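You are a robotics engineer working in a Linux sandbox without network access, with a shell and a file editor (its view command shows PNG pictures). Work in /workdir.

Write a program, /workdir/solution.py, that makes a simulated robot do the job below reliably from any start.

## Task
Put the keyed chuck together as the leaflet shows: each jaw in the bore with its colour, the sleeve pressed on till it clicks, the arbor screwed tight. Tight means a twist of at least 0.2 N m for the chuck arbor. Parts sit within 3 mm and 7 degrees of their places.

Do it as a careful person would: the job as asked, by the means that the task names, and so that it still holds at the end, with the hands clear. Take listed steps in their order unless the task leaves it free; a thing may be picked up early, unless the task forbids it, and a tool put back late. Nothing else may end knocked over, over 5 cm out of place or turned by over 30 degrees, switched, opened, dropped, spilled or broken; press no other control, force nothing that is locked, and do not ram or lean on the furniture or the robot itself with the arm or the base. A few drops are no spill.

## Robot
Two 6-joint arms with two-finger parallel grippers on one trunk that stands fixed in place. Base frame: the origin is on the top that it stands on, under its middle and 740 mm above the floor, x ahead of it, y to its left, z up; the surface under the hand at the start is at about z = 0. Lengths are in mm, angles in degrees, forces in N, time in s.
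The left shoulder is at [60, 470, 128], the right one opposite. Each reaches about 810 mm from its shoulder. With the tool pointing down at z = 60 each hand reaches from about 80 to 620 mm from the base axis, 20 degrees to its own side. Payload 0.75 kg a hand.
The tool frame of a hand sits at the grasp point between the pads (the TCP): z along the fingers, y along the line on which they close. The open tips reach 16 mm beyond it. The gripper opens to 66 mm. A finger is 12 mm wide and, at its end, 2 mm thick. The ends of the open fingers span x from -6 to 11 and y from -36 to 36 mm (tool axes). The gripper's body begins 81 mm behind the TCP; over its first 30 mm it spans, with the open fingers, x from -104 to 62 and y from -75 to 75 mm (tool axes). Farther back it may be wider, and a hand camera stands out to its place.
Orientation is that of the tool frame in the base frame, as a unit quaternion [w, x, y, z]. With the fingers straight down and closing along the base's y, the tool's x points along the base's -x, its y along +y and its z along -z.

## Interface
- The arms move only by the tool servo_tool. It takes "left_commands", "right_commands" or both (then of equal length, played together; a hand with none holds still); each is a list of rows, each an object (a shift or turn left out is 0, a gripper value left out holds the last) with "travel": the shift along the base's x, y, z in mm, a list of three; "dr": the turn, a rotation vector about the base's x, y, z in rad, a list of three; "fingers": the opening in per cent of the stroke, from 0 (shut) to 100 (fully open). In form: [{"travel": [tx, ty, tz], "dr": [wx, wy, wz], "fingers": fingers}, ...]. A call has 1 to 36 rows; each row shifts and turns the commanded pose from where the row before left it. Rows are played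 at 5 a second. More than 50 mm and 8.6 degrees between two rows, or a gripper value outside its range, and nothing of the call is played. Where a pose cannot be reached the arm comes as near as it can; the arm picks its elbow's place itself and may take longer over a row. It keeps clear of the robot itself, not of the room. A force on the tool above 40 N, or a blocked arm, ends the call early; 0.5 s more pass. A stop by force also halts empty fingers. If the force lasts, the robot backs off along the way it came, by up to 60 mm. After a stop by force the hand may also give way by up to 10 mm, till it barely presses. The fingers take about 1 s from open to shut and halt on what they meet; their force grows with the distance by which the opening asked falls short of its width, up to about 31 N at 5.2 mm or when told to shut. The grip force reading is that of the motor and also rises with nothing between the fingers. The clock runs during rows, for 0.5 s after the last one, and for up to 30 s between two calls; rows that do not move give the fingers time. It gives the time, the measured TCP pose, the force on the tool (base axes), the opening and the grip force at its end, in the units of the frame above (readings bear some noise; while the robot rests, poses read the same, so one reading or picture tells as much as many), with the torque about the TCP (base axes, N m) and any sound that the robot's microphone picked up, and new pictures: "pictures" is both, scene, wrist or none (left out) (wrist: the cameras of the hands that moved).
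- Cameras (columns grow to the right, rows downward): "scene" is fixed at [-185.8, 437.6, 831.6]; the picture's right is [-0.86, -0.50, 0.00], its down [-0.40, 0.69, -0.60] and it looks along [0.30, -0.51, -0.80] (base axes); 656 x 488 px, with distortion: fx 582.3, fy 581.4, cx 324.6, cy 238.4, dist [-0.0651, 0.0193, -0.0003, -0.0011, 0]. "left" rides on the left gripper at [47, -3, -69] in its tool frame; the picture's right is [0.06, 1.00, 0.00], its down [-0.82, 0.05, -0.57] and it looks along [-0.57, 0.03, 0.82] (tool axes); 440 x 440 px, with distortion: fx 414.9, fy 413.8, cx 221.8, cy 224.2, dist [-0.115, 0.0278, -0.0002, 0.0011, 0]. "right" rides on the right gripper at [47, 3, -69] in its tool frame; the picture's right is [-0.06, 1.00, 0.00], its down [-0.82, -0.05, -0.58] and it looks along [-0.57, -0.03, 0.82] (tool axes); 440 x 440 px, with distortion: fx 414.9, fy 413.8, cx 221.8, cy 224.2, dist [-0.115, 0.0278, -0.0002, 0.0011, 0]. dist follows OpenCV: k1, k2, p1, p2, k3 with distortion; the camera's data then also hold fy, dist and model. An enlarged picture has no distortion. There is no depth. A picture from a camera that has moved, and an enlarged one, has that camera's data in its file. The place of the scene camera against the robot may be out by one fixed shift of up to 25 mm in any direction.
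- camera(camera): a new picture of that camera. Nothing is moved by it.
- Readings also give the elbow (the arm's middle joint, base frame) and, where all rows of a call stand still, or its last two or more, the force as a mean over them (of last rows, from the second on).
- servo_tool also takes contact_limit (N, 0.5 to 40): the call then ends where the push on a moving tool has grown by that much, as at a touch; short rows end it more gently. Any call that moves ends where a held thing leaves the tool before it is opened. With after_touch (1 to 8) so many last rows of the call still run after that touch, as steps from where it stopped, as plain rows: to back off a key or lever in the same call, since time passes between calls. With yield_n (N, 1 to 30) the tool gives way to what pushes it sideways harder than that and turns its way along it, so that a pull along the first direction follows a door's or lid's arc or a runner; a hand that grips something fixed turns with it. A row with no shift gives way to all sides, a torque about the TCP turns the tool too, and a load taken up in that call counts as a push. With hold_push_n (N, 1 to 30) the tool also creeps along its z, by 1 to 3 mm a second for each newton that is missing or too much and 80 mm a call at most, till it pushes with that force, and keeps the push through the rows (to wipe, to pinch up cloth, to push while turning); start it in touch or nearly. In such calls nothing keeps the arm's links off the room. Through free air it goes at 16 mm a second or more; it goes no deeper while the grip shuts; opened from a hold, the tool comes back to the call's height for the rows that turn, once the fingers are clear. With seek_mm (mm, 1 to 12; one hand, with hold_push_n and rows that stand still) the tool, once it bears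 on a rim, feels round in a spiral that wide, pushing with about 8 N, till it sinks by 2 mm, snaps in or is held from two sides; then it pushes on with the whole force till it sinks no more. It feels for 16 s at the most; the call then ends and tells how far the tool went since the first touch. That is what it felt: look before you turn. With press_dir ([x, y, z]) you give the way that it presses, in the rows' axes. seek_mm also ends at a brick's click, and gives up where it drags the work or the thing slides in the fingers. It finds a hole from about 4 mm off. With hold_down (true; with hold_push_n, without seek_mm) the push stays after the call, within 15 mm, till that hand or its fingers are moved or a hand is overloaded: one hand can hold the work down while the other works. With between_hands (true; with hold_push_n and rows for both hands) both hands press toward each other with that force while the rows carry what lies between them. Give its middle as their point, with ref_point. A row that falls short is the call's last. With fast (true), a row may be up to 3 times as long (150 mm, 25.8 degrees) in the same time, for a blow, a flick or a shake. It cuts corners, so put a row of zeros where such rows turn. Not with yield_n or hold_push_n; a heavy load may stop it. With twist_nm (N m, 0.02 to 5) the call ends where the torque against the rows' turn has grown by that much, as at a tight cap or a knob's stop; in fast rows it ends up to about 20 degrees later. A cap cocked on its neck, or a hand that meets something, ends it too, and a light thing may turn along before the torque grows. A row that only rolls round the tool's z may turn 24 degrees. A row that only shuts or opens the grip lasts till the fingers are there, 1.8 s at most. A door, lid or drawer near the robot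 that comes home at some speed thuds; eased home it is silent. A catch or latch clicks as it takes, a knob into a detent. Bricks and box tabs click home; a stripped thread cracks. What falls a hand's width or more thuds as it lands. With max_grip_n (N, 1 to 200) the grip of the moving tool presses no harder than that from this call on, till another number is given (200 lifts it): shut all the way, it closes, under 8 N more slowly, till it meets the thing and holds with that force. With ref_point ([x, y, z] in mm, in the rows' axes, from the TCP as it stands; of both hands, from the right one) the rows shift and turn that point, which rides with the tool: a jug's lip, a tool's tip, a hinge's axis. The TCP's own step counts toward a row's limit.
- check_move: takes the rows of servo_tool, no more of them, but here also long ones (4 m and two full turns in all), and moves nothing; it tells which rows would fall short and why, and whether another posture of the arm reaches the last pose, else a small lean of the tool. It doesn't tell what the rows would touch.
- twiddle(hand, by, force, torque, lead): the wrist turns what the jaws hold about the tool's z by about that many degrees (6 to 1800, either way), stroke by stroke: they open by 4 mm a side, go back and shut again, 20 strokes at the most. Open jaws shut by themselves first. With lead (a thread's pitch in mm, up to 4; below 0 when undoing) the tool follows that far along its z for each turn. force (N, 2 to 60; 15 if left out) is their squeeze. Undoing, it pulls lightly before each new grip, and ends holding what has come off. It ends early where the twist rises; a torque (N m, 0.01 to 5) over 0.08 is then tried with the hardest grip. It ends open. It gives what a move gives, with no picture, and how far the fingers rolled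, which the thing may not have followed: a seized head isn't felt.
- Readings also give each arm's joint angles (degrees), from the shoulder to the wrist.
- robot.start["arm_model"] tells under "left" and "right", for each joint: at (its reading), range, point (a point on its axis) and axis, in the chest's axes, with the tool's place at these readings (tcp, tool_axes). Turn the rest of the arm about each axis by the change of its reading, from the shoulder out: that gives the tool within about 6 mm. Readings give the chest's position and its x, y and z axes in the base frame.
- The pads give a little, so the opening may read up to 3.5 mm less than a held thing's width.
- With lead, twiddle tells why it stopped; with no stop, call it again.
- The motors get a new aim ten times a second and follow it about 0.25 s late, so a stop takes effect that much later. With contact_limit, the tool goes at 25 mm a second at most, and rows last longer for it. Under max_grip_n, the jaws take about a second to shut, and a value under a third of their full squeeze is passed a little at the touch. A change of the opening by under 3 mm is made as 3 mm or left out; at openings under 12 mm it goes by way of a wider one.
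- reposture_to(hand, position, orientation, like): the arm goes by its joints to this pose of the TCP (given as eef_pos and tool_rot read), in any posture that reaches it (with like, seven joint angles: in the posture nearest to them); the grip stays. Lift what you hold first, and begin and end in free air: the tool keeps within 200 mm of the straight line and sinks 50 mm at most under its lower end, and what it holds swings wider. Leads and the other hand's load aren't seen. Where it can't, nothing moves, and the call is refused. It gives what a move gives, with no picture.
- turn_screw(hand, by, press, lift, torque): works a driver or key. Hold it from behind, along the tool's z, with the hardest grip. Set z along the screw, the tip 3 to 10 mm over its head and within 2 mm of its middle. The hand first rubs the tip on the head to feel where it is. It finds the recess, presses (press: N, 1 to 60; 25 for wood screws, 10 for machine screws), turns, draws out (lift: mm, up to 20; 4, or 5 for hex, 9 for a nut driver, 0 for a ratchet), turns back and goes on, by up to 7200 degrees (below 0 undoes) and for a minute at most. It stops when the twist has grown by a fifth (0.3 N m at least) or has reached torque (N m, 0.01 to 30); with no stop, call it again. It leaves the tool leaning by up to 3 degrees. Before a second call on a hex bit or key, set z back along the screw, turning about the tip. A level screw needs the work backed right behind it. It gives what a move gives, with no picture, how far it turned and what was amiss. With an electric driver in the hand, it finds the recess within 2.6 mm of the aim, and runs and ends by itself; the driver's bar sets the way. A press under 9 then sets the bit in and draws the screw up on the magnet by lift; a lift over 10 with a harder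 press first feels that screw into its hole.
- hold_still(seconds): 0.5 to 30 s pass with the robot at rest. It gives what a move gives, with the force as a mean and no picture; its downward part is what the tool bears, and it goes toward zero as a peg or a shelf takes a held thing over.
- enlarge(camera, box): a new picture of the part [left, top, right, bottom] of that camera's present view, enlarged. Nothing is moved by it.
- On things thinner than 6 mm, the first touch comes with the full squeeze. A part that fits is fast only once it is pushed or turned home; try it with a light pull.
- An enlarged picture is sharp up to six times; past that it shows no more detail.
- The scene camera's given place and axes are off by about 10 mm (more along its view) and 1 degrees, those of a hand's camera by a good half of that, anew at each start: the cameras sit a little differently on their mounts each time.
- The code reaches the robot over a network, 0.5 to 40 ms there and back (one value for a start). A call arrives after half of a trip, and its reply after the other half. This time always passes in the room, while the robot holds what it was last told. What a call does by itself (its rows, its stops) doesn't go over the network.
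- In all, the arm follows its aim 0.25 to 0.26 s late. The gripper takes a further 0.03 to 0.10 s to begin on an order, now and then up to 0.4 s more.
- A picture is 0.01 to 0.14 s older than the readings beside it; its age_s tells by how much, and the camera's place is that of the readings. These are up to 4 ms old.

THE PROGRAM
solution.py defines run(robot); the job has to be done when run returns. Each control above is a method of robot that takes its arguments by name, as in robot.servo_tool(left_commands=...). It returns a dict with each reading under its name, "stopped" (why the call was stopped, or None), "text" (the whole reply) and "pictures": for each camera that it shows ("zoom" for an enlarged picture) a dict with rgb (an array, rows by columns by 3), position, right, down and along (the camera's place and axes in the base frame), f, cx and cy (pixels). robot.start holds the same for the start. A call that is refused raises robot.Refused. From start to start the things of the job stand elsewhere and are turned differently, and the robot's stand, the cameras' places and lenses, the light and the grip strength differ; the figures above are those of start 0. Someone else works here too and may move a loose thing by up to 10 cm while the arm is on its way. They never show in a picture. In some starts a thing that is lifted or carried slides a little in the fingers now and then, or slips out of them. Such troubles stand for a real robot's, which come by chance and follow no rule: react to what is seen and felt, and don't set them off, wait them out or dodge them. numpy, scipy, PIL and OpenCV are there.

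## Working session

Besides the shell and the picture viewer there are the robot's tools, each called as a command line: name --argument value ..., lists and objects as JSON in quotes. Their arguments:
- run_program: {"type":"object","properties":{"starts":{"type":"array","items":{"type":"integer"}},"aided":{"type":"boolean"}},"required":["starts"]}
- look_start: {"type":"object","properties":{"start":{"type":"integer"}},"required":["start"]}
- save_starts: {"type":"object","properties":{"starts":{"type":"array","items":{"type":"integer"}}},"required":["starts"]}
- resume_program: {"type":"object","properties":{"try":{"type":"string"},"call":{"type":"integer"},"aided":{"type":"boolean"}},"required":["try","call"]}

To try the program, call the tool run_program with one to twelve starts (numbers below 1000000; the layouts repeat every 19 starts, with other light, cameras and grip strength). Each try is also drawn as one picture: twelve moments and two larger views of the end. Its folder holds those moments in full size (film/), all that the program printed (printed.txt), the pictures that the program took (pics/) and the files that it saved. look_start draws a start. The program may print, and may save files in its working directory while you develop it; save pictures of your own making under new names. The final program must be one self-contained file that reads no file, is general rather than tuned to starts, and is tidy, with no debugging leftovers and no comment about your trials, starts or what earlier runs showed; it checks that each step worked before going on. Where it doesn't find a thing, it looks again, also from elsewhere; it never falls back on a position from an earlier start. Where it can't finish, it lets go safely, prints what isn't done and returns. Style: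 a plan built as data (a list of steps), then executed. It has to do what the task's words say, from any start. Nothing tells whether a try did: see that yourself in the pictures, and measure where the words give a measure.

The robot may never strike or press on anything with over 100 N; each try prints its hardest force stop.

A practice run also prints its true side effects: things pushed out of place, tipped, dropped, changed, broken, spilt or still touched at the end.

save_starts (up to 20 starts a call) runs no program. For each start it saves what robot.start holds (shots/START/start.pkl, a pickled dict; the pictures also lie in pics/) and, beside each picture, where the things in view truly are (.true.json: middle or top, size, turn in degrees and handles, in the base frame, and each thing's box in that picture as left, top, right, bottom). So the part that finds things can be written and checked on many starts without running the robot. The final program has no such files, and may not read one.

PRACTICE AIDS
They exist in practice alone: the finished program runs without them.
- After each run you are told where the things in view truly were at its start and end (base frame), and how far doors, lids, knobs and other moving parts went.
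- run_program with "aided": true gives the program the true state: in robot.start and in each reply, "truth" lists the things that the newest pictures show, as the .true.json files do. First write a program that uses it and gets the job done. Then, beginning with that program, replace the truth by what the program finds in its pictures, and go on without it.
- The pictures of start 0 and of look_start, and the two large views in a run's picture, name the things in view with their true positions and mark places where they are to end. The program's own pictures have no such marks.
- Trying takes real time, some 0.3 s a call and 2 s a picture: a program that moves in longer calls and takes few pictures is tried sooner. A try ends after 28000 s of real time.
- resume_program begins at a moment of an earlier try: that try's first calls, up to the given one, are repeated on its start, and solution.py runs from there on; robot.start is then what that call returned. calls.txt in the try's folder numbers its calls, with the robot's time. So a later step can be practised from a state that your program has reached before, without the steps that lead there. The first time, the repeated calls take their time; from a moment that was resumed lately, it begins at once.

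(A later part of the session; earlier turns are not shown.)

```bash
cd /workdir; ls; wc -l src/*.py
```

```text
__pycache__
an1.py
an10.py
an11.py
an12.py
an13.py
an14.py
an15.py
an16.py
an17.py
an18.py
an19.py
an2.py
an20.py
an21.py
an22.py
an23.py
an24.py
an24b.py
an25.py
an25b.py
an26.py
an27.py
an28.py
an29.py
an3.py
an4.py
an5.py
an6.py
an7.py
an8.py
an9.py
build.py
dev.py
devrun.py
ed.py
full.py
geo1.py
geo2.py
geo3.py
geo4.py
geo5.py
geo6.py
held.py
lib.py
mont.py
n
o
off.py
pics
plan19.py
pp
rescan.py
runs
s
sends.py
shots
show.py
solution.py
src
start0
survey.py
t.py
t2.py
t3.py
tmp
tools.py
    92 src/a_base.py
   248 src/b_shapes.py
   284 src/c_vision.py
   153 src/d_model.py
   128 src/e_find.py
   184 src/f_hand.py
   417 src/g_world.py
   682 src/h_job.py
  2188 total
```

```bash
cd /workdir; cat src/a_base.py src/f_hand.py
```

```text
"""Assembles the keyed chuck: jaws, split nut halves, sleeve, back ring and arbor.

Poses are 4 x 4 matrices, lengths are in mm and angles in degrees unless a name says otherwise.
"""
import collections
import contextlib
import copy
import functools
import itertools

import cv2
import numpy as np
from scipy.optimize import least_squares
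from scipy.spatial.transform import Rotation

# ---------------------------------------------------------------- rigid motions

X, Y, Z = np.eye(3)
inv = np.linalg.inv
norm = np.linalg.norm


def unit(v):
    return v / (norm(v, axis=-1, keepdims=True) + 1e-12)


def rotation(vector):
    """Rotation matrix of a rotation vector in rad."""
    return cv2.Rodrigues(np.array(vector, float))[0]


def rotvec(matrix):
    return Rotation.from_matrix(matrix[:3, :3]).as_rotvec()


def frame(rot=np.eye(3), at=(0, 0, 0)):
    pose = np.eye(4)
    pose[:3, :3], pose[:3, 3] = rot, at
    return pose


def shift(*offset):
    return frame(at=np.ravel(offset))


def turn(axis, degrees, about=(0, 0, 0)):
    rot = rotation(np.radians(degrees) * np.asarray(axis))
    return frame(rot, about - rot @ about)


def motion(step):
    """The pose of a small step: rotation vector in rad, then shift."""
    return frame(rotation(step[:3]), step[3:6])


def step_of(pose):
    return np.r_[rotvec(pose), pose[:3, 3]]


def apply(pose, points):
    return np.asarray(points, float) @ pose[:3, :3].T + pose[:3, 3]


def angle(a, b):
    return np.degrees(np.arccos(np.clip(np.dot(unit(a), unit(b)), -1, 1)))


def heading(v):
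    return np.degrees(np.arctan2(v[1], v[0]))


def wrap(degrees, period=360):
    return (degrees + period / 2) % period - period / 2


def align(a, b):
    """The smallest turn that takes direction a to direction b."""
    axis = np.cross(a, b)
    return turn(unit(axis) if norm(axis) > 1e-9 else unit(np.cross(a, (1, 2, 3))), angle(a, b))


def blend(a, b, share):
    return frame(rotation(share * rotvec(b @ inv(a))) @ a[:3, :3], a[:3, 3] + share * (b[:3, 3] - a[:3, 3]))


def gap(a, b):
    """Distance and angle between two poses."""
    return norm(a[:3, 3] - b[:3, 3]), np.degrees(norm(rotvec(a @ inv(b))))


def alike(a, b, distance, degrees):
    return gap(a, b)[0] < distance and gap(a, b)[1] < degrees


# ---------------------------------------------------------------- one arm with its gripper and camera

STROKE = 66
REAR_ROOM = {'left': 190, 'right': 114}
DOWN = frame(np.diag([-1., 1, -1]))


class Trouble(Exception):
    """Something did not go as planned; the step is taken up again from what is seen."""


def read_pose(reply, name):
    w, x, y, z = reply[name + '_tool_rot']
    return frame(Rotation.from_quat([x, y, z, w]).as_matrix(), reply[name + '_eef_pos'])


def camera_pose(picture):
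    axes = np.array([picture['right'], picture['down'], picture['along']]).T
    return frame(Rotation.from_matrix(axes).as_matrix(), picture['position'])


class Hand:
    """Works in true poses of the grip, whose frame is tied to the fingertips as the camera sees them.

    A moving joint trails its command by the friction band; `slack` is how far it trails now.
    """
    SPRINGS, BAND = np.radians([260, 260, 300, 55, 55, 30]), np.array([.15, .64, .3, .2, .22, .15])
    SAG = np.array([0, .1, .09, .3, .1, 0])

    def __init__(self, robot, name):
        self.robot, self.name, self.side = robot, name, SIDES[name]
        mount = inv(read_pose(robot.start, name)) @ camera_pose(robot.start['pictures'][name])
        self.model, self.eye = ArmModel(self.side, mount), mount
        self.slack, self.held, self.hold, self.heard, self.balks = np.zeros(6), None, None, '', []
        self.read(robot.start)

    def read(self, reply):
        self.q = joints_for(self.side, read_pose(reply, self.name))
        self.width, self.reply = reply[self.name + '_width'], reply

    @property
    def pose(self):
        return self.pose_at(self.q)

    def pose_at(self, q):
        return self.model.camera(q) @ inv(self.eye)

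    def joints(self, pose):
        return self.model.readings(pose @ self.eye, exact=pose.ndim == 2)

    def margin(self, q):
        """How many degrees keep the joints from their limits, and the upper arm from the wall behind it."""
        rear = -UPPER_ARM[2] * np.sin(np.radians(q[..., :2])).prod(-1)
        return np.minimum(joint_margin(q), (REAR_ROOM[self.name] - rear) / 4)

    def reachable(self, pose):
        """The pose, leant about the fingertips as little as it takes to keep the joints within their ranges."""
        tips = apply(pose, 12 * Z)
        poses = np.array([turn(axis, lean, tips) @ pose for lean in range(9) for axis in (Y, self.side * -X, -Y, self.side * X)])
        return poses[(self.margin(self.joints(poses)) > -.6).argmax()]

    def misgivings(self, q):
        """A cost for joint angles near those at which something went wrong."""
        return sum(3 * ramp(np.abs(q - balk).max(-1), 22, 6) for balk in self.balks)

    def slopes(self, point):
        """Turn (rad) and shift of a point of the grip, per degree of each joint."""
        _, frames, axes = chain(self.side, self.q)
        return twists(shift(apply(self.pose, point)), axes, frames[:, :3, 3])

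    def order(self, q):
        """The tool pose to be commanded for the arm to sag to these joint angles."""
        return chain(self.side, q - self.SAG * weight_torques(self.side, q))[0]

    def send(self, commands, fingers=None, **options):
        """Plays joint commands as rows; tells whether all of them were played."""
        rows, last = [], self.order(self.q + self.slack)
        for command in commands:
            pose = self.order(command)
            distance, degrees = gap(pose, last)
            count = 1 + int(max(distance / 49, degrees / 8.4))
            rows += count * [{'travel': ((pose - last)[:3, 3] / count).tolist(), 'dr': (rotvec(pose @ inv(last)) / count).tolist()}]
            last = pose
        if fingers is not None:
            rows[:1] = [{**(rows[0] if rows else {}), 'fingers': float(np.clip(100 * fingers / STROKE, 0, 100))}]
        aim = commands[-1] if len(commands) else self.q + self.slack
        for first in range(0, len(rows), 36):
            self.read(self.robot.servo_tool(**{self.name + '_commands': rows[first:first + 36]}, pictures='none', **options))
            self.heard += self.reply['text'].lower()
            if self.reply['stopped'] or 'out of reach' in self.reply['text']:
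                self.slack = np.zeros(6)
                return False
        self.slack = aim - self.q
        return True

    def play(self, path, pace=35, touching=False, push=None, **options):
        """Follows joint waypoints at `pace` mm a row, allowing for friction. Unless `touching`, the way is to be free.

        `push` is a (force, point of the grip) that builds up on the way.
        """
        steps, start = [self.q], self.q
        if self.margin(np.array(path)).min() < min(-1.6, self.margin(self.q) - .5):
            raise Trouble('a pose is out of reach')
        for goal in path:
            distance, degrees = gap(chain(self.side, steps[-1])[0], chain(self.side, goal)[0])
            count = 1 + int(max(distance, degrees * 5, np.abs(goal - steps[-1]).max() * 5) / pace)
            steps += list(np.linspace(steps[-1], goal, count + 1)[1:])
        if pace > 10 and len(steps) > 2:
            steps[-1:] = [goal + share * (steps[-2] - goal) for share in (.4, .12, 0)]
        lead, turned, commands = np.zeros(6), self.q, []
        load = np.zeros(6) if push is None else np.degrees(self.slopes(push[1])[3:].T @ push[0]) / 1000 / self.SPRINGS
        for i, q in enumerate(steps[1:], 1):
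            moving = np.abs(q - turned) > .04
            lead, turned = np.where(moving, np.sign(q - turned) * self.BAND, lead), np.where(moving, q, turned)
            commands.append(q + lead + load * i / (len(steps) - 1))
        whole = self.send(commands + commands[-1:] * 2 + [goal + load], **options)
        if not touching:
            if not whole:
                self.balks.append(goal)
                raise Trouble('the %s arm was stopped: %s' % (self.name, self.reply['stopped'] or 'out of reach'))
            self.slack = np.clip(self.slack, -self.BAND, self.BAND) / 2 * (np.abs(self.q - start).max() < 3)
        return whole

    def straight(self, *poses, step=8):
        """Joint waypoints along straight lines from here through the poses."""
        path, last = [], self.pose
        for pose in poses:
            count = 1 + int(max(gap(pose, last)) / step)
            path += [self.joints(blend(last, pose, k / count)) for k in range(1, count + 1)]
            last = pose
        return path

    def miss(self, pose, point):
        return apply(pose, point) - apply(self.pose, point)

    def settle(self, pose, point=(0, 0, 10), within=.6, tries=9, weights=(1, 1, .5)):
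        """Nudges the joints till a point of the grip is where the pose puts it; returns how far off it stays.

        A joint that moves at all slips by a little more or less than asked, so as few are moved as will do.
        """
        scale = np.r_[np.degrees([.45] * 3), weights]
        for left in range(tries, -1, -1):
            error = scale * np.r_[rotvec(pose @ inv(self.pose)), self.miss(pose, point)]
            if not left or norm(error[3:]) < within * (1 if left > 3 else 1.5) and norm(error[:3]) < .75:
                return norm(error[3:])
            options, slopes = [], scale[:, None] * self.slopes(point)
            for moved in itertools.islice(itertools.product((0, 1), repeat=6), 1, None):
                some = slopes * moved
                step = np.linalg.solve(some.T @ some + .03 * np.eye(6), some.T @ error)
                options.append((np.sum((error - some @ step) ** 2) + np.sum((.16 * some) ** 2), step.tolist()))
            self.play([self.q + min(options)[1]], pace=9)

    def relax(self):
        """Takes off whatever push is left."""
        self.send([self.q])

    def take(self, part, grasp, hold):
        self.held, self.grasp, self.hold, self.first_hold, self.clarity = part, grasp, hold, hold, 0

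    def lost_hold(self):
        return self.width < max(self.grasp.width - 5, .8)

    def spread(self, width):
        self.send([], fingers=width, max_grip_n=200)

    def squeeze(self, force):
        self.send([], fingers=0, max_grip_n=force)

    def look(self):
        reply = self.robot.camera(camera=self.name)
        picture, self.heard = reply['pictures'][self.name], self.heard + reply['text'].lower()
        view = View(picture, None)
        view.hand, view.picture, view.width = self, picture, self.width
        view.q = joints_for(self.side, camera_pose(picture) @ inv(self.model.mount))
        view.load = self.held and (self.held.shape, self.hold)
        return self.place_view(view)

    def place_view(self, view):
        """Sets a view's pose and covers by what is now known of the arm."""
        view.grip = self.pose_at(view.q)
        view.pose, view.covers = view.grip @ self.eye, [(fingers_shape(view.width), view.grip)]
        return view
```

```bash
cd /workdir; cat src/g_world.py
```

```text
# ---------------------------------------------------------------- the parts, their grasps and their ways into the chuck

Grasp = collections.namedtuple('Grasp', 'pose site width cost final')


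def grasps_at(sites, width, depths, final=True, extra=0, best=8, aside=2.5, step=7.5):
    """Grasps about sites whose y is the line of closing, at all pitches, with the site at several spots on the pads.

    At a pitch of 35, the camera looks down the site's z. Only a `final` grasp will do for fitting the part.
    """
    return [Grasp(site @ turn(Y, pitch) @ DOWN @ shift(-x, 0, -depth), site[:3, 3], width,
                  extra + final * min(abs(pitch - best) / 30, 2) ** 2 + abs(x) / 4 + (depth - depths[0]) / 2, final)
            for site in sites for pitch in np.arange(180, -180, -step) for depth in depths for x in (0, -aside, aside)]


def jaw_grasps():
    grasps = grasps_at([shift(0, 0, 48)], 9, (10, 13.5)) + grasps_at([shift(0, 0, 46)], 9, (14.5,), extra=5, aside=3.5)
    slants = [angle(grasp.pose[:3, :3] @ (-.51, 0, .86), -Z) for grasp in grasps]
    grasps = [grasp._replace(cost=grasp.cost + 3 * ramp(slant, 22, 4) + 2 * (slant > 48)) for grasp, slant in zip(grasps, slants)]
    askew = [shift(0, 0, z) @ turn(X, skew) for z in (14, 30, 46) for skew in (-20, 0, 20)]
    return grasps + grasps_at(askew, 10, (14,), False, 4, aside=3.5, step=15)


def overhang(grip):
    """How far the fingers stand out beyond the end faces of a nut half, with the grip at this pose in the half's frame."""
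    pads = np.vstack([finger_corners(48, depth, side)[::2] for depth in (0, 5, 10) for side in (1, -1)])
    return -apply(grip, pads)[:, 0].min()


def half_grasps():
    def wall(roll):
        return [turn(Z, at) @ shift(22.7, 0, 6.5) @ turn(Y, 7 + roll) @ turn(Z, flip) for at in range(-75, 76, 15) for flip in (-90, 90)]

    across = [shift(3, 0, 6) @ turn(Z, flip) for flip in (0, 180)]
    askew = [shift(1.2, 0, 6) @ turn(Z, flip + skew) for flip in (0, 180) for skew in (-9, 9)]
    faces = [turn(Z, at) @ shift(22.7, 0, 5) @ turn(X, flip) for at in (-76, 76) for flip in (-90, 90)]
    final = grasps_at(across, 49, (12, 13.5), aside=2) + grasps_at(askew, 49, (12.5,), extra=1)
    return ([grasp._replace(cost=grasp.cost + 3 * ramp(overhang(grasp.pose), 3.5, 9)) for grasp in final] + grasps_at(faces, 10, (12, 14), False, 3)
            + grasps_at(wall(0), 3.8, (13,), False, 1.5, step=10) + grasps_at(wall(-15) + wall(15), 4.2, (13,), False, 5, step=12))


def arbor_grasps():
    faces = [shift(9.5, 0, 22) @ turn(Y, 90) @ turn(Z, flip) for flip in (-90, 90)]
    return (grasps_at([shift(0, 0, 22)], 26, (8, 11, 13.5), best=35) + grasps_at([shift(0, 0, 40)], 12, (11, 13.5), False, 2, step=12)
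            + grasps_at(faces, 16, (13.5,), False, 3, step=180))


class Part:
    """A loose part. `seats` are its places in the body's frame; `way` gives its offsets from a seat, far to near.

    It is aimed to within `play`, pushed in with `push`, and may stop `short` of the way's end.
    """

    def __init__(self, name, kind, shape, grasps, seats, way, play, push, short=2, force=200, side='left'):
        self.name, self.kind, self.shape, self.grasps, self.seats, self.way = name, kind, shape, grasps, seats, way
        self.play, self.push, self.short, self.force, self.side = play, push, short, force, side
        self.pose, self.seat, self.on_body, self.fast = None, None, None, False
        self.leads, self.last_y = [], 245 * SIDES[side]
        self.spins = np.array([turn(Z, spin) for spin in (range(0, 360, 10) if shape.round else [0])])

    def middle(self):
        return apply(self.pose, self.shape.middle)

    def astray(self):
        """How far the part is from its seat, in mm and degrees."""
        off = inv(self.seat) @ self.on_body
        return norm(apply(off, self.shape.middle) - self.shape.middle), angle(off[:3, 2], Z) if self.shape.round else gap(off, np.eye(4))[1]


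def nut_seats(yaw):
    return [shift(0, 0, COLLAR) @ turn(Z, yaw + side) for side in (0, 180)]


def make_parts():
    parts = []
    for colour, azimuth in BORES.items():
        seat = turn(Z, azimuth) @ shift(BORE_RADIUS, 0, COLLAR) @ turn(Y, BORE_LEAN) @ shift(0, 0, -33)
        parts.append(Part(colour + ' jaw', 'jaw', jaw_shape(colour), jaw_grasps(), [seat],
                          [shift(6, 0, 49), shift(.6, 0, 37), shift(0, 0, 16)], 1, 5, short=4))
    for name in ('first nut half', 'second nut half'):
        parts.append(Part(name, 'half', HALF, half_grasps(), nut_seats(0),
                          [shift(17, 0, 25), shift(14, 0, 2.5), shift(.6, 0, 1.5)], .9, 5, force=12))
    parts.append(Part('sleeve', 'sleeve', SLEEVE, grasps_at([shift(0, 0, 26)], 55, (9,), best=22), [shift(0, 0, FLANGE + .5)],
                      [shift(0, 0, 49), shift(0, 0, 18.5), shift(0, 0, 5)], .7, 12, short=3, side='right'))
    parts.append(Part('back ring', 'ring', RING, grasps_at([shift(0, 0, 2.5)], 32, (13.5, 15), best=15), [shift(0, 0, SHOULDER)],
                      [shift(0, 0, 16), shift(0, 0, 6.5), shift(0, 0, 1.5)], .5, 8, side='right'))
    parts.append(Part('arbor', 'arbor', ARBOR, arbor_grasps(), [shift(0, 0, SPIGOT - 13.7)],
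                      [shift(0, 0, 28), shift(0, 0, 16.5), shift(0, 0, 7.5)], .5, 6, side='right'))
    return parts


# How a part that has been let go may lie off its seat.
STRAYS = {
    'jaw': [shift(0, 0, z) for z in range(0, 31, 3)],
    'half': [shift(x, y, 0) @ turn(Z, yaw) for x, y, yaw in lattice((-1, 2, 5, 8), (-3, 0, 3), (-12, 0, 12))],
    'sleeve': [shift(0, 0, z) for z in range(0, 21, 4)],
    'ring': [shift(0, 0, z) for z in (0, 2.5, 5)],
    'arbor': [shift(0, 0, z) for z in range(0, 16, 3)],
}


def column(profile):
    top = max(z for _, z in profile)
    return Shape([], [], [Lathe([(0, 0), *profile, (0, top)])], (0, 0, top / 2), np.hypot(profile[0][0], top / 2))


class World:
    """What is known to stand on the table, and the zones round the arms' bases that the robot keeps its hands out of."""

    def __init__(self):
        self.parts, self.body = make_parts(), None
        post, base = column([(52, 0), (52, 42), (36, 42), (36, 120), (12, 330)]), column([(104, 0), (104, 18), (66, 18), (66, 170)])
        self.fixed = {'post': (post, np.eye(4)), 'left base': (base, shift(60, 470, 0)), 'right base': (base, shift(60, -470, 0))}
        self.zones = [(column([(113, 0), (113, 82), (60, 100)]), shift(60, 470 * side, 0)) for side in SIDES.values()]

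    def part(self, name):
        return next(part for part in self.parts if part.name == name)

    def halves(self):
        return [part for part in self.parts if part.kind == 'half']

    def move_body(self, pose):
        self.body = pose
        for part in self.parts:
            if part.on_body is not None:
                part.pose = pose @ part.on_body

    def fitted(self, body):
        return [(part.shape, body @ part.on_body) for part in self.parts if part.on_body is not None]

    def things(self, *skip):
        body = [(BODY, self.body)] if self.body is not None and BODY not in skip else []
        fixed = [thing for thing in self.fixed.values() if thing[0] not in skip]
        return [*fixed, *body, *((p.shape, p.pose) for p in self.parts if p.pose is not None and p not in skip)]

    def holders(self, part):
        """The poses in which a part stands in the holes, or on the peg, of the boards."""
        spots = {'jaw': [('left board', (x, 45, 9)) for x in (-55, 0, 55)], 'ring': [('right board', (48, -40, 17))],
                 'arbor': [('right board', (10, 45, 11))]}
        return [self.fixed[board][1] @ shift(spot) for board, spot in spots.get(part.kind, ())]

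    def free_spot(self, side, part):
        """A flat place on one side, on the table or on a board, with as much room round it as can be had."""
        spots = lattice(np.arange(130, 291, 10), side * np.arange(120, 381, 10), (0, 9))
        ground, air = rings((1, 3), (14, 3), (26, 3), (36, 3), pitch=9), rings((20, 26), (40, 26), (60, 26), (100, 190), pitch=14)
        flat = np.abs(self.clearance(spots[:, None] + ground, part) - 3).max(1) < 1
        room = self.clearance(spots[:, None] + air, part).min(1)
        return spots[(100 * flat + np.minimum(room, 17) - norm(spots - (205, 260 * side, 0), axis=1) / 15).argmax()]

    def clearance(self, points, *skip, far=25, zones=()):
        """Each point's distance from the table and from the things on it, up to `far`."""
        flat = points.reshape(-1, 3)
        clear = np.minimum(flat[:, 2], far)
        for shape, pose in (*self.things(*skip), *zones):
            offset = flat - apply(pose, shape.middle)
            near = np.flatnonzero(np.einsum('ij,ij->i', offset, offset) < (shape.reach + far) ** 2)
            if len(near):
                clear[near] = np.minimum(clear[near], shape.distance(apply(inv(pose), flat[near])))
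        return clear.reshape(points.shape[:-1])

    def room(self, poses, points, *skip, zones=()):
        """The least clearance of the points when carried to each of a stack of poses."""
        least = [self.clearance(points @ np.swapaxes(some[:, :3, :3], 1, 2) + some[:, None, :3, 3], *skip, zones=zones).min(1)
                 for some in np.array_split(poses, 1 + len(poses) // 400) if len(some)]
        return np.concatenate([np.zeros(0), *least])

    def hand_room(self, poses, width, *skip):
        """Clearance of a hand at each pose; its bulk is kept farther off than its fingers."""
        fingers, bulk = (self.room(poses, points, *skip, zones=self.zones) for points in hand_points(round(width)))
        return np.minimum(fingers, bulk - 3)

    def load_room(self, hand, poses, width):
        """Clearance of a hand, together with what it holds, at each pose."""
        room = self.hand_room(poses, width)
        return room if hand.held is None else np.minimum(room, self.room(poses @ hand.hold, hand.held.shape.points))

    def grounded(self, part, pose):
        """The pose, laid flat if it nearly is, and raised or lowered onto what bears the part."""
        for held in self.holders(part):
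            if gap(pose, held)[0] < 4 and angle(pose[:3, 2], Z) < 8:
                return shift(0, 0, held[2, 3] - pose[2, 3]) @ frame(align(pose[:3, 2], Z)[:3, :3] @ pose[:3, :3], pose[:3, 3])
        up = Z * np.sign(pose[2, 2])
        if angle(pose[:3, 2], up) < 6:
            middle = apply(pose, part.shape.middle)
            pose = shift(middle) @ align(pose[:3, 2], up) @ shift(-middle) @ pose
        rises = np.arange(-5, 5.1, .25)
        free = self.room(np.array([shift(0, 0, rise) @ pose for rise in rises]), part.shape.points, part) > -.2
        return shift(0, 0, rises[free.argmax()]) @ pose if free.any() and not free[0] else pose

    def merit(self, part, match):
        """The quality of a match, less for a pose that floats above, or sinks into, whatever could bear it."""
        points = apply(match.pose, part.shape.points)
        clear = self.clearance(points, part)
        if part.kind in ('jaw', 'arbor') and match.pose[2, 2] > .7:
            clear = np.where(part.shape.points[:, 2] < 24, np.maximum(clear, 0), clear)
        return quality(match) * (1 - .5 * ramp(abs(clear.min()), 2.5, 8))


# ---------------------------------------------------------------- planning

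NEVER = 1e6


def pose_costs(world, hand, poses, widths, *skip, need=.8):
    """What it costs to have the hand at each pose with its fingers at each of the widths.

    `need` is the least room that will do, in mm for the hand and in degrees for the joints.
    """
    q = hand.joints(poses)
    margin = hand.margin(q)
    cost = np.where((margin > need) & (poses[:, 2, 2] < -.3), 6 * ramp(margin, 5, -5) + hand.misgivings(q), NEVER)
    for width in widths:
        live = np.flatnonzero(cost < NEVER)
        room = world.hand_room(poses[live], width, *skip)
        cost[live] += np.where(room > need, 16 * ramp(room, 4, -4) ** 2 + ramp(room, 12, 0), NEVER)
    return cost / len(widths)


def opening(width):
    return min(width + 13, STROKE)


def upright_frame(part, pose):
    """The same pose of a round part, spun so that its own y lies level."""
    if not part.shape.round or abs(pose[2, 2]) > .9999:
        return pose
    return pose @ turn(Z, heading(pose[2, :2]))


def reach_costs(world, hand, part, pose, grasps, need=.4):
    """For each grasp, the cost of taking or leaving the part lying in this pose, and the best pose of the grip."""
    spun = upright_frame(part, pose) @ part.spins
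    grips = (spun[None] @ np.array([grasp.pose for grasp in grasps])[:, None]).reshape(-1, 4, 4)
    widths, cost = np.repeat([grasp.width for grasp in grasps], len(spun)), np.full(len(grips), NEVER)
    for width in {part.grasps[0].width} if part.kind == 'jaw' and pose[2, 2] > .9 else set(widths):
        live = np.flatnonzero((widths == width) & (np.abs(grips[:, 2, 1]) < .75) & (grips[:, 2, 2] < -.5))
        cost[live] = pose_costs(world, hand, grips[live], (opening(width), width), part, need=need)
        live = live[cost[live] < NEVER / 9]
        cost[live] += pose_costs(world, hand, grips[live] @ shift(0, 0, -30), (opening(width),), part, need=need) / 2
    cost = (cost + 3 * (1 + grips[:, 2, 2]) + 4 * grips[:, 2, 1] ** 2).reshape(len(grasps), -1)
    return cost.min(1), grips.reshape(len(grasps), -1, 4, 4)[np.arange(len(grasps)), cost.argmin(1)]


def free_seats(world, part):
    return [seat for seat in part.seats if not any(other.seat is not None and other is not part and other.kind == part.kind
                                                   and np.allclose(other.seat, seat) for other in world.parts)]


def seat_costs(world, hand, part, grasps, need=.3):
    """For each grasp, the cost of bringing the part into the chuck, with the best seat and spin."""
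    options = [(seat, spin) for seat in free_seats(world, part) for spin in part.spins]
    holds = np.array([grasp.pose for grasp in grasps])[:, None]
    cost = np.repeat([0 if grasp.final else NEVER for grasp in grasps], len(options)).astype(float)
    width = next((grasp.width for grasp in grasps if grasp.final), 0)
    twin = world.halves() if part.kind == 'half' else []
    for offset, back, extra in ((part.way[-1], 0, 4), (part.way[-1], 25, 4), (part.way[0], 0, 0)):
        poses = (np.array([world.body @ seat @ offset @ spin for seat, spin in options])[None] @ holds).reshape(-1, 4, 4)
        live = np.flatnonzero(cost < NEVER / 9)
        cost[live] += pose_costs(world, hand, poses[live] @ shift(0, 0, -back), (width + extra,), part, *twin, need=need) / 2
    cost += 3 * (1 + poses[:, 2, 2]) + np.abs(hand.joints(poses)[:, 5]) / 150
    cost = cost.reshape(len(grasps), -1)
    return cost.min(1), [options[k] for k in cost.argmin(1)]


def choose_nut_seats(world, hands):
    """Turns the split of the nut from its place as little as it takes for the hands to bring both halves."""
    half, options = copy.copy(world.halves()[0]), []
    grasps = [grasp for grasp in half.grasps if grasp.final and grasp.pose[2, 2] < -.75]
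    for yaw in (0, 15, -15, 30, -30, 45, -45, 60, -60):
        if options and min(options)[0] < abs(yaw) / 6 + 3:
            break
        cost = abs(yaw) / 6
        for seat in nut_seats(yaw):
            half.seats = [seat]
            cost += (seat_costs(world, hands[half.side], half, grasps)[0] + [grasp.cost for grasp in grasps]).min()
        options.append((cost, yaw))
    for half in world.halves():
        half.seats = nut_seats(min(options)[1])


def resting_places(world, hand, part):
    """Poses in which a part can be laid down on the hand's side of the table."""
    ups = {'jaw': [X], 'half': [Z, -X], 'sleeve': [Z, X], 'ring': [Z], 'arbor': [X]}[part.kind]
    spot, taken = world.free_spot(hand.side, part), [other.pose for other in world.parts if other.pose is not None]
    holes = [hole for hole in world.holders(part) if part.kind == 'jaw' and all(gap(hole, other)[0] > 15 for other in taken)]
    poses = sum(ways_to_lie(part.shape, [(up, 0) for up in ups], 30), [])
    return holes + [shift(spot - apply(pose, part.shape.middle) * (1, 1, 0)) @ pose for pose in poses]


Move = collections.namedtuple('Move', 'cost hand grasp grip rest')


def takings(world, hands, part):
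    """Each hand's easiest way to take a part, whatever is to follow."""
    for hand in hands:
        cost, grips = reach_costs(world, hand, part, part.pose, part.grasps, 0)
        k = (cost + [grasp.cost for grasp in part.grasps]).argmin()
        yield Move(cost[k] + part.grasps[k].cost, hand, part.grasps[k], grips[k], None)


def best_move(world, hands, part, need=.4):
    """How to take a part next: for the chuck at once or, where that is awkward, to be laid down at `rest` first."""
    detour, grasps, moves, able = 7, part.grasps, [], []
    own = np.array([grasp.cost for grasp in grasps])
    for hand in hands:
        now, grips = reach_costs(world, hand, part, part.pose, grasps, need)
        if now.min() < NEVER / 9:
            now, later = now + own + 3 * (hand.side * part.middle()[1] < 0), seat_costs(world, hand, part, grasps)[0]
            k = (now + later).argmin()
            moves.append(Move((now + later)[k], hand, grasps[k], grips[k], None))
            able.append((hand, now, grips, later))
    for hand, now, grips, later in able:
        if min(move.cost for move in moves) < min(now) + min(own + later) + detour:
            break
        places = resting_places(world, hand, part)
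        reach = np.array([reach_costs(world, hand, part, place, grasps)[0] for place in places])
        value = (reach + own + later).min(1)
        for _ in range(2):
            value = np.minimum(value, (reach + own + (reach + value[:, None]).min(0)).min(1) + detour)
        total = now + reach + value[:, None] + detour
        j, k = np.unravel_index(total.argmin(), total.shape)
        moves.append(Move(total[j, k], hand, grasps[k], grips[k], places[j]))
    moves = [move for move in moves if move.cost < NEVER / 9]
    if not moves and need < 0:
        raise Trouble('no hand can bring the %s to its place' % part.name)
    return min(moves, key=lambda move: move.cost) if moves else best_move(world, hands, part, -1.2)


def best_orbit(world, hands, centre, depth, widths, skip, sweeps, bias=np.zeros_like):
    """The hand, and its grips from first to last in the frame of `centre`, for turning something about that frame's z.

    `sweeps` lists turns in degrees with what each costs; `bias` gives the cost of beginning at each azimuth.
    """
    azimuths, leans, options = np.arange(0, 360, 5), np.arange(-40, 41, 5), []

    def grip(azimuth, lean):
        return turn(Z, azimuth) @ turn(Y, lean) @ DOWN @ shift(0, 0, -depth)

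    poses = centre @ np.array([grip(azimuth, lean) for lean, azimuth in lattice(leans, azimuths)])
    for name, hand in hands.items():
        cost = (pose_costs(world, hand, poses, widths, *skip, need=.2) + 5 * (1 + poses[:, 2, 2])
                + pose_costs(world, hand, poses @ shift(0, 0, -25), widths[:1], *skip, need=.2) / 2).reshape(len(leans), -1)
        for sweep, extra in sweeps:
            steps = np.int32(np.sign(sweep)) * np.arange(2 + int(abs(sweep) / 5 - .1))
            total = np.max([np.roll(cost, -step, 1) for step in steps], 0) + bias(azimuths) + extra + (hand.side * hand.pose[1, 3] > 370)
            i, k = np.unravel_index(total.argmin(), total.shape)
            options.append((total[i, k], name, leans[i], azimuths[k], sweep))
    cost, name, lean, azimuth, sweep = min(options)
    if cost >= NEVER / 9:
        raise Trouble('no hand can turn round the chuck')
    return hands[name], np.array([grip(azimuth + gone, lean) for gone in np.linspace(0, sweep, 2 + int(abs(sweep) / 7.5))])


def overhead(x, y, z, lean=35):
    """A pose of the grip; with this lean, the camera looks straight down."""
    return shift(x, y, z) @ turn(Y, lean) @ DOWN


def route(world, hand, goal, width=None):
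    """Joint waypoints to a pose, backed off and lifted at both ends as far as it takes to pass clear of everything."""
    width = max(hand.width, width or 0)

    def room(corners):
        """The clearance along a path, and the degrees gone."""
        path = np.vstack([np.linspace(a, b, 2 + int(np.abs(a - b).max() / 2)) for a, b in zip(corners, corners[1:])])
        poses = np.array([hand.pose_at(q) for q in path])
        allowed = hand.margin(path) > min(-1.5, hand.margin(hand.q) - .2)
        return np.where(allowed, world.load_room(hand, poses, width), -NEVER), np.r_[0, np.cumsum(np.abs(np.diff(path, axis=0)).max(1))]

    def free(corners):
        clear, gone = room(corners)
        first, last = (end - 1 - .3 * abs(end) for end in clear[[0, -1]])
        return clear[-1] > -NEVER and (clear >= np.minimum(12, np.minimum(first + gone / 2, last + (gone[-1] - gone) / 2))).all()

    def near(pose):
        return np.clip(hand.joints(pose), JOINT_LOW, JOINT_HIGH)

    def backed_off(pose):
        for distance, way in itertools.product((0, 20, 40, 65), (-pose[:3, 2], Z, pose[:3, 0], -pose[:3, 0])):
            corners = [hand.joints(pose), near(shift(distance * way) @ pose)]
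            if room(corners)[0][-1] > 20 and free(corners):
                return hand.pose_at(corners[1])
        return pose

    if hand.margin(hand.joints(goal)) < -1.5:
        raise Trouble('a pose is out of reach')
    for back, via in itertools.product((False, True), ([], [overhead(180, 180 * hand.side, 270, 20)])):
        ends = [backed_off(pose) if back else pose for pose in (hand.pose, goal)]
        for lift in (0, 15, 30, 50, 75, 105, 140):
            floor = min(pose[2, 3] for pose in ends) + lift
            lifted = [shift(0, 0, max(floor - pose[2, 3], lift / 3)) @ pose for pose in ends if lift]
            corners = [*map(near, ends[:back] + lifted[:1] + via + lifted[1:] + ends[1:1 + back]), hand.joints(goal)]
            if free([hand.q, *corners]):
                return corners
    raise Trouble('no free way for the %s arm' % hand.name)


def viewpoint(world, hand, target, distance, tilt, unlike=(), skip=()):
    """A free pose of the grip that shows the target from about this tilt, and from another side than `unlike`."""
    cameras = np.array([shift(target) @ turn(Z, azimuth) @ turn(Y, lean) @ turn(Z, roll - azimuth - 90) @ DOWN @ shift(0, 0, -distance)
                        for lean in (0, 12, 24, 36, 48) for azimuth in range(0, 360 if lean else 1, 30) for roll in range(0, 360, 30)])
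    poses = cameras @ inv(hand.eye)
    q = hand.joints(poses)
    cost = (np.abs(np.degrees(np.arccos(np.clip(-cameras[:, 2, 2], -1, 1))) - tilt) / 8 + np.abs(q - hand.q).max(1) / 45
            + 2 * (1 + poses[:, 2, 2]) + NEVER * (hand.margin(q) < 2) + 2 * ramp(q[:, 2], 70, 40) + hand.misgivings(q))
    for view in unlike:
        cost += 8 * ramp(norm(cameras[:, :3, 2] - unit(target - view.pose[:3, 3]), axis=1), .6, 0)
    around = target + lattice(*[(-8, 8)] * 2, [4])
    for k in np.argsort(cost)[:60]:
        clear = world.hand_room(poses[k:k + 1], STROKE)[0]
        hidden = sum(shape.hides(apply(inv(pose), around), apply(inv(pose), cameras[k, :3, 3])).sum() for shape, pose in world.things(*skip))
        cost[k] += hidden - 100 + 2 * ramp(clear, 22, 14) if clear > 14 else NEVER
    if cost.min() > 0:
        raise Trouble('no place from which the %s hand can look' % hand.name)
    return poses[cost.argmin()]
```

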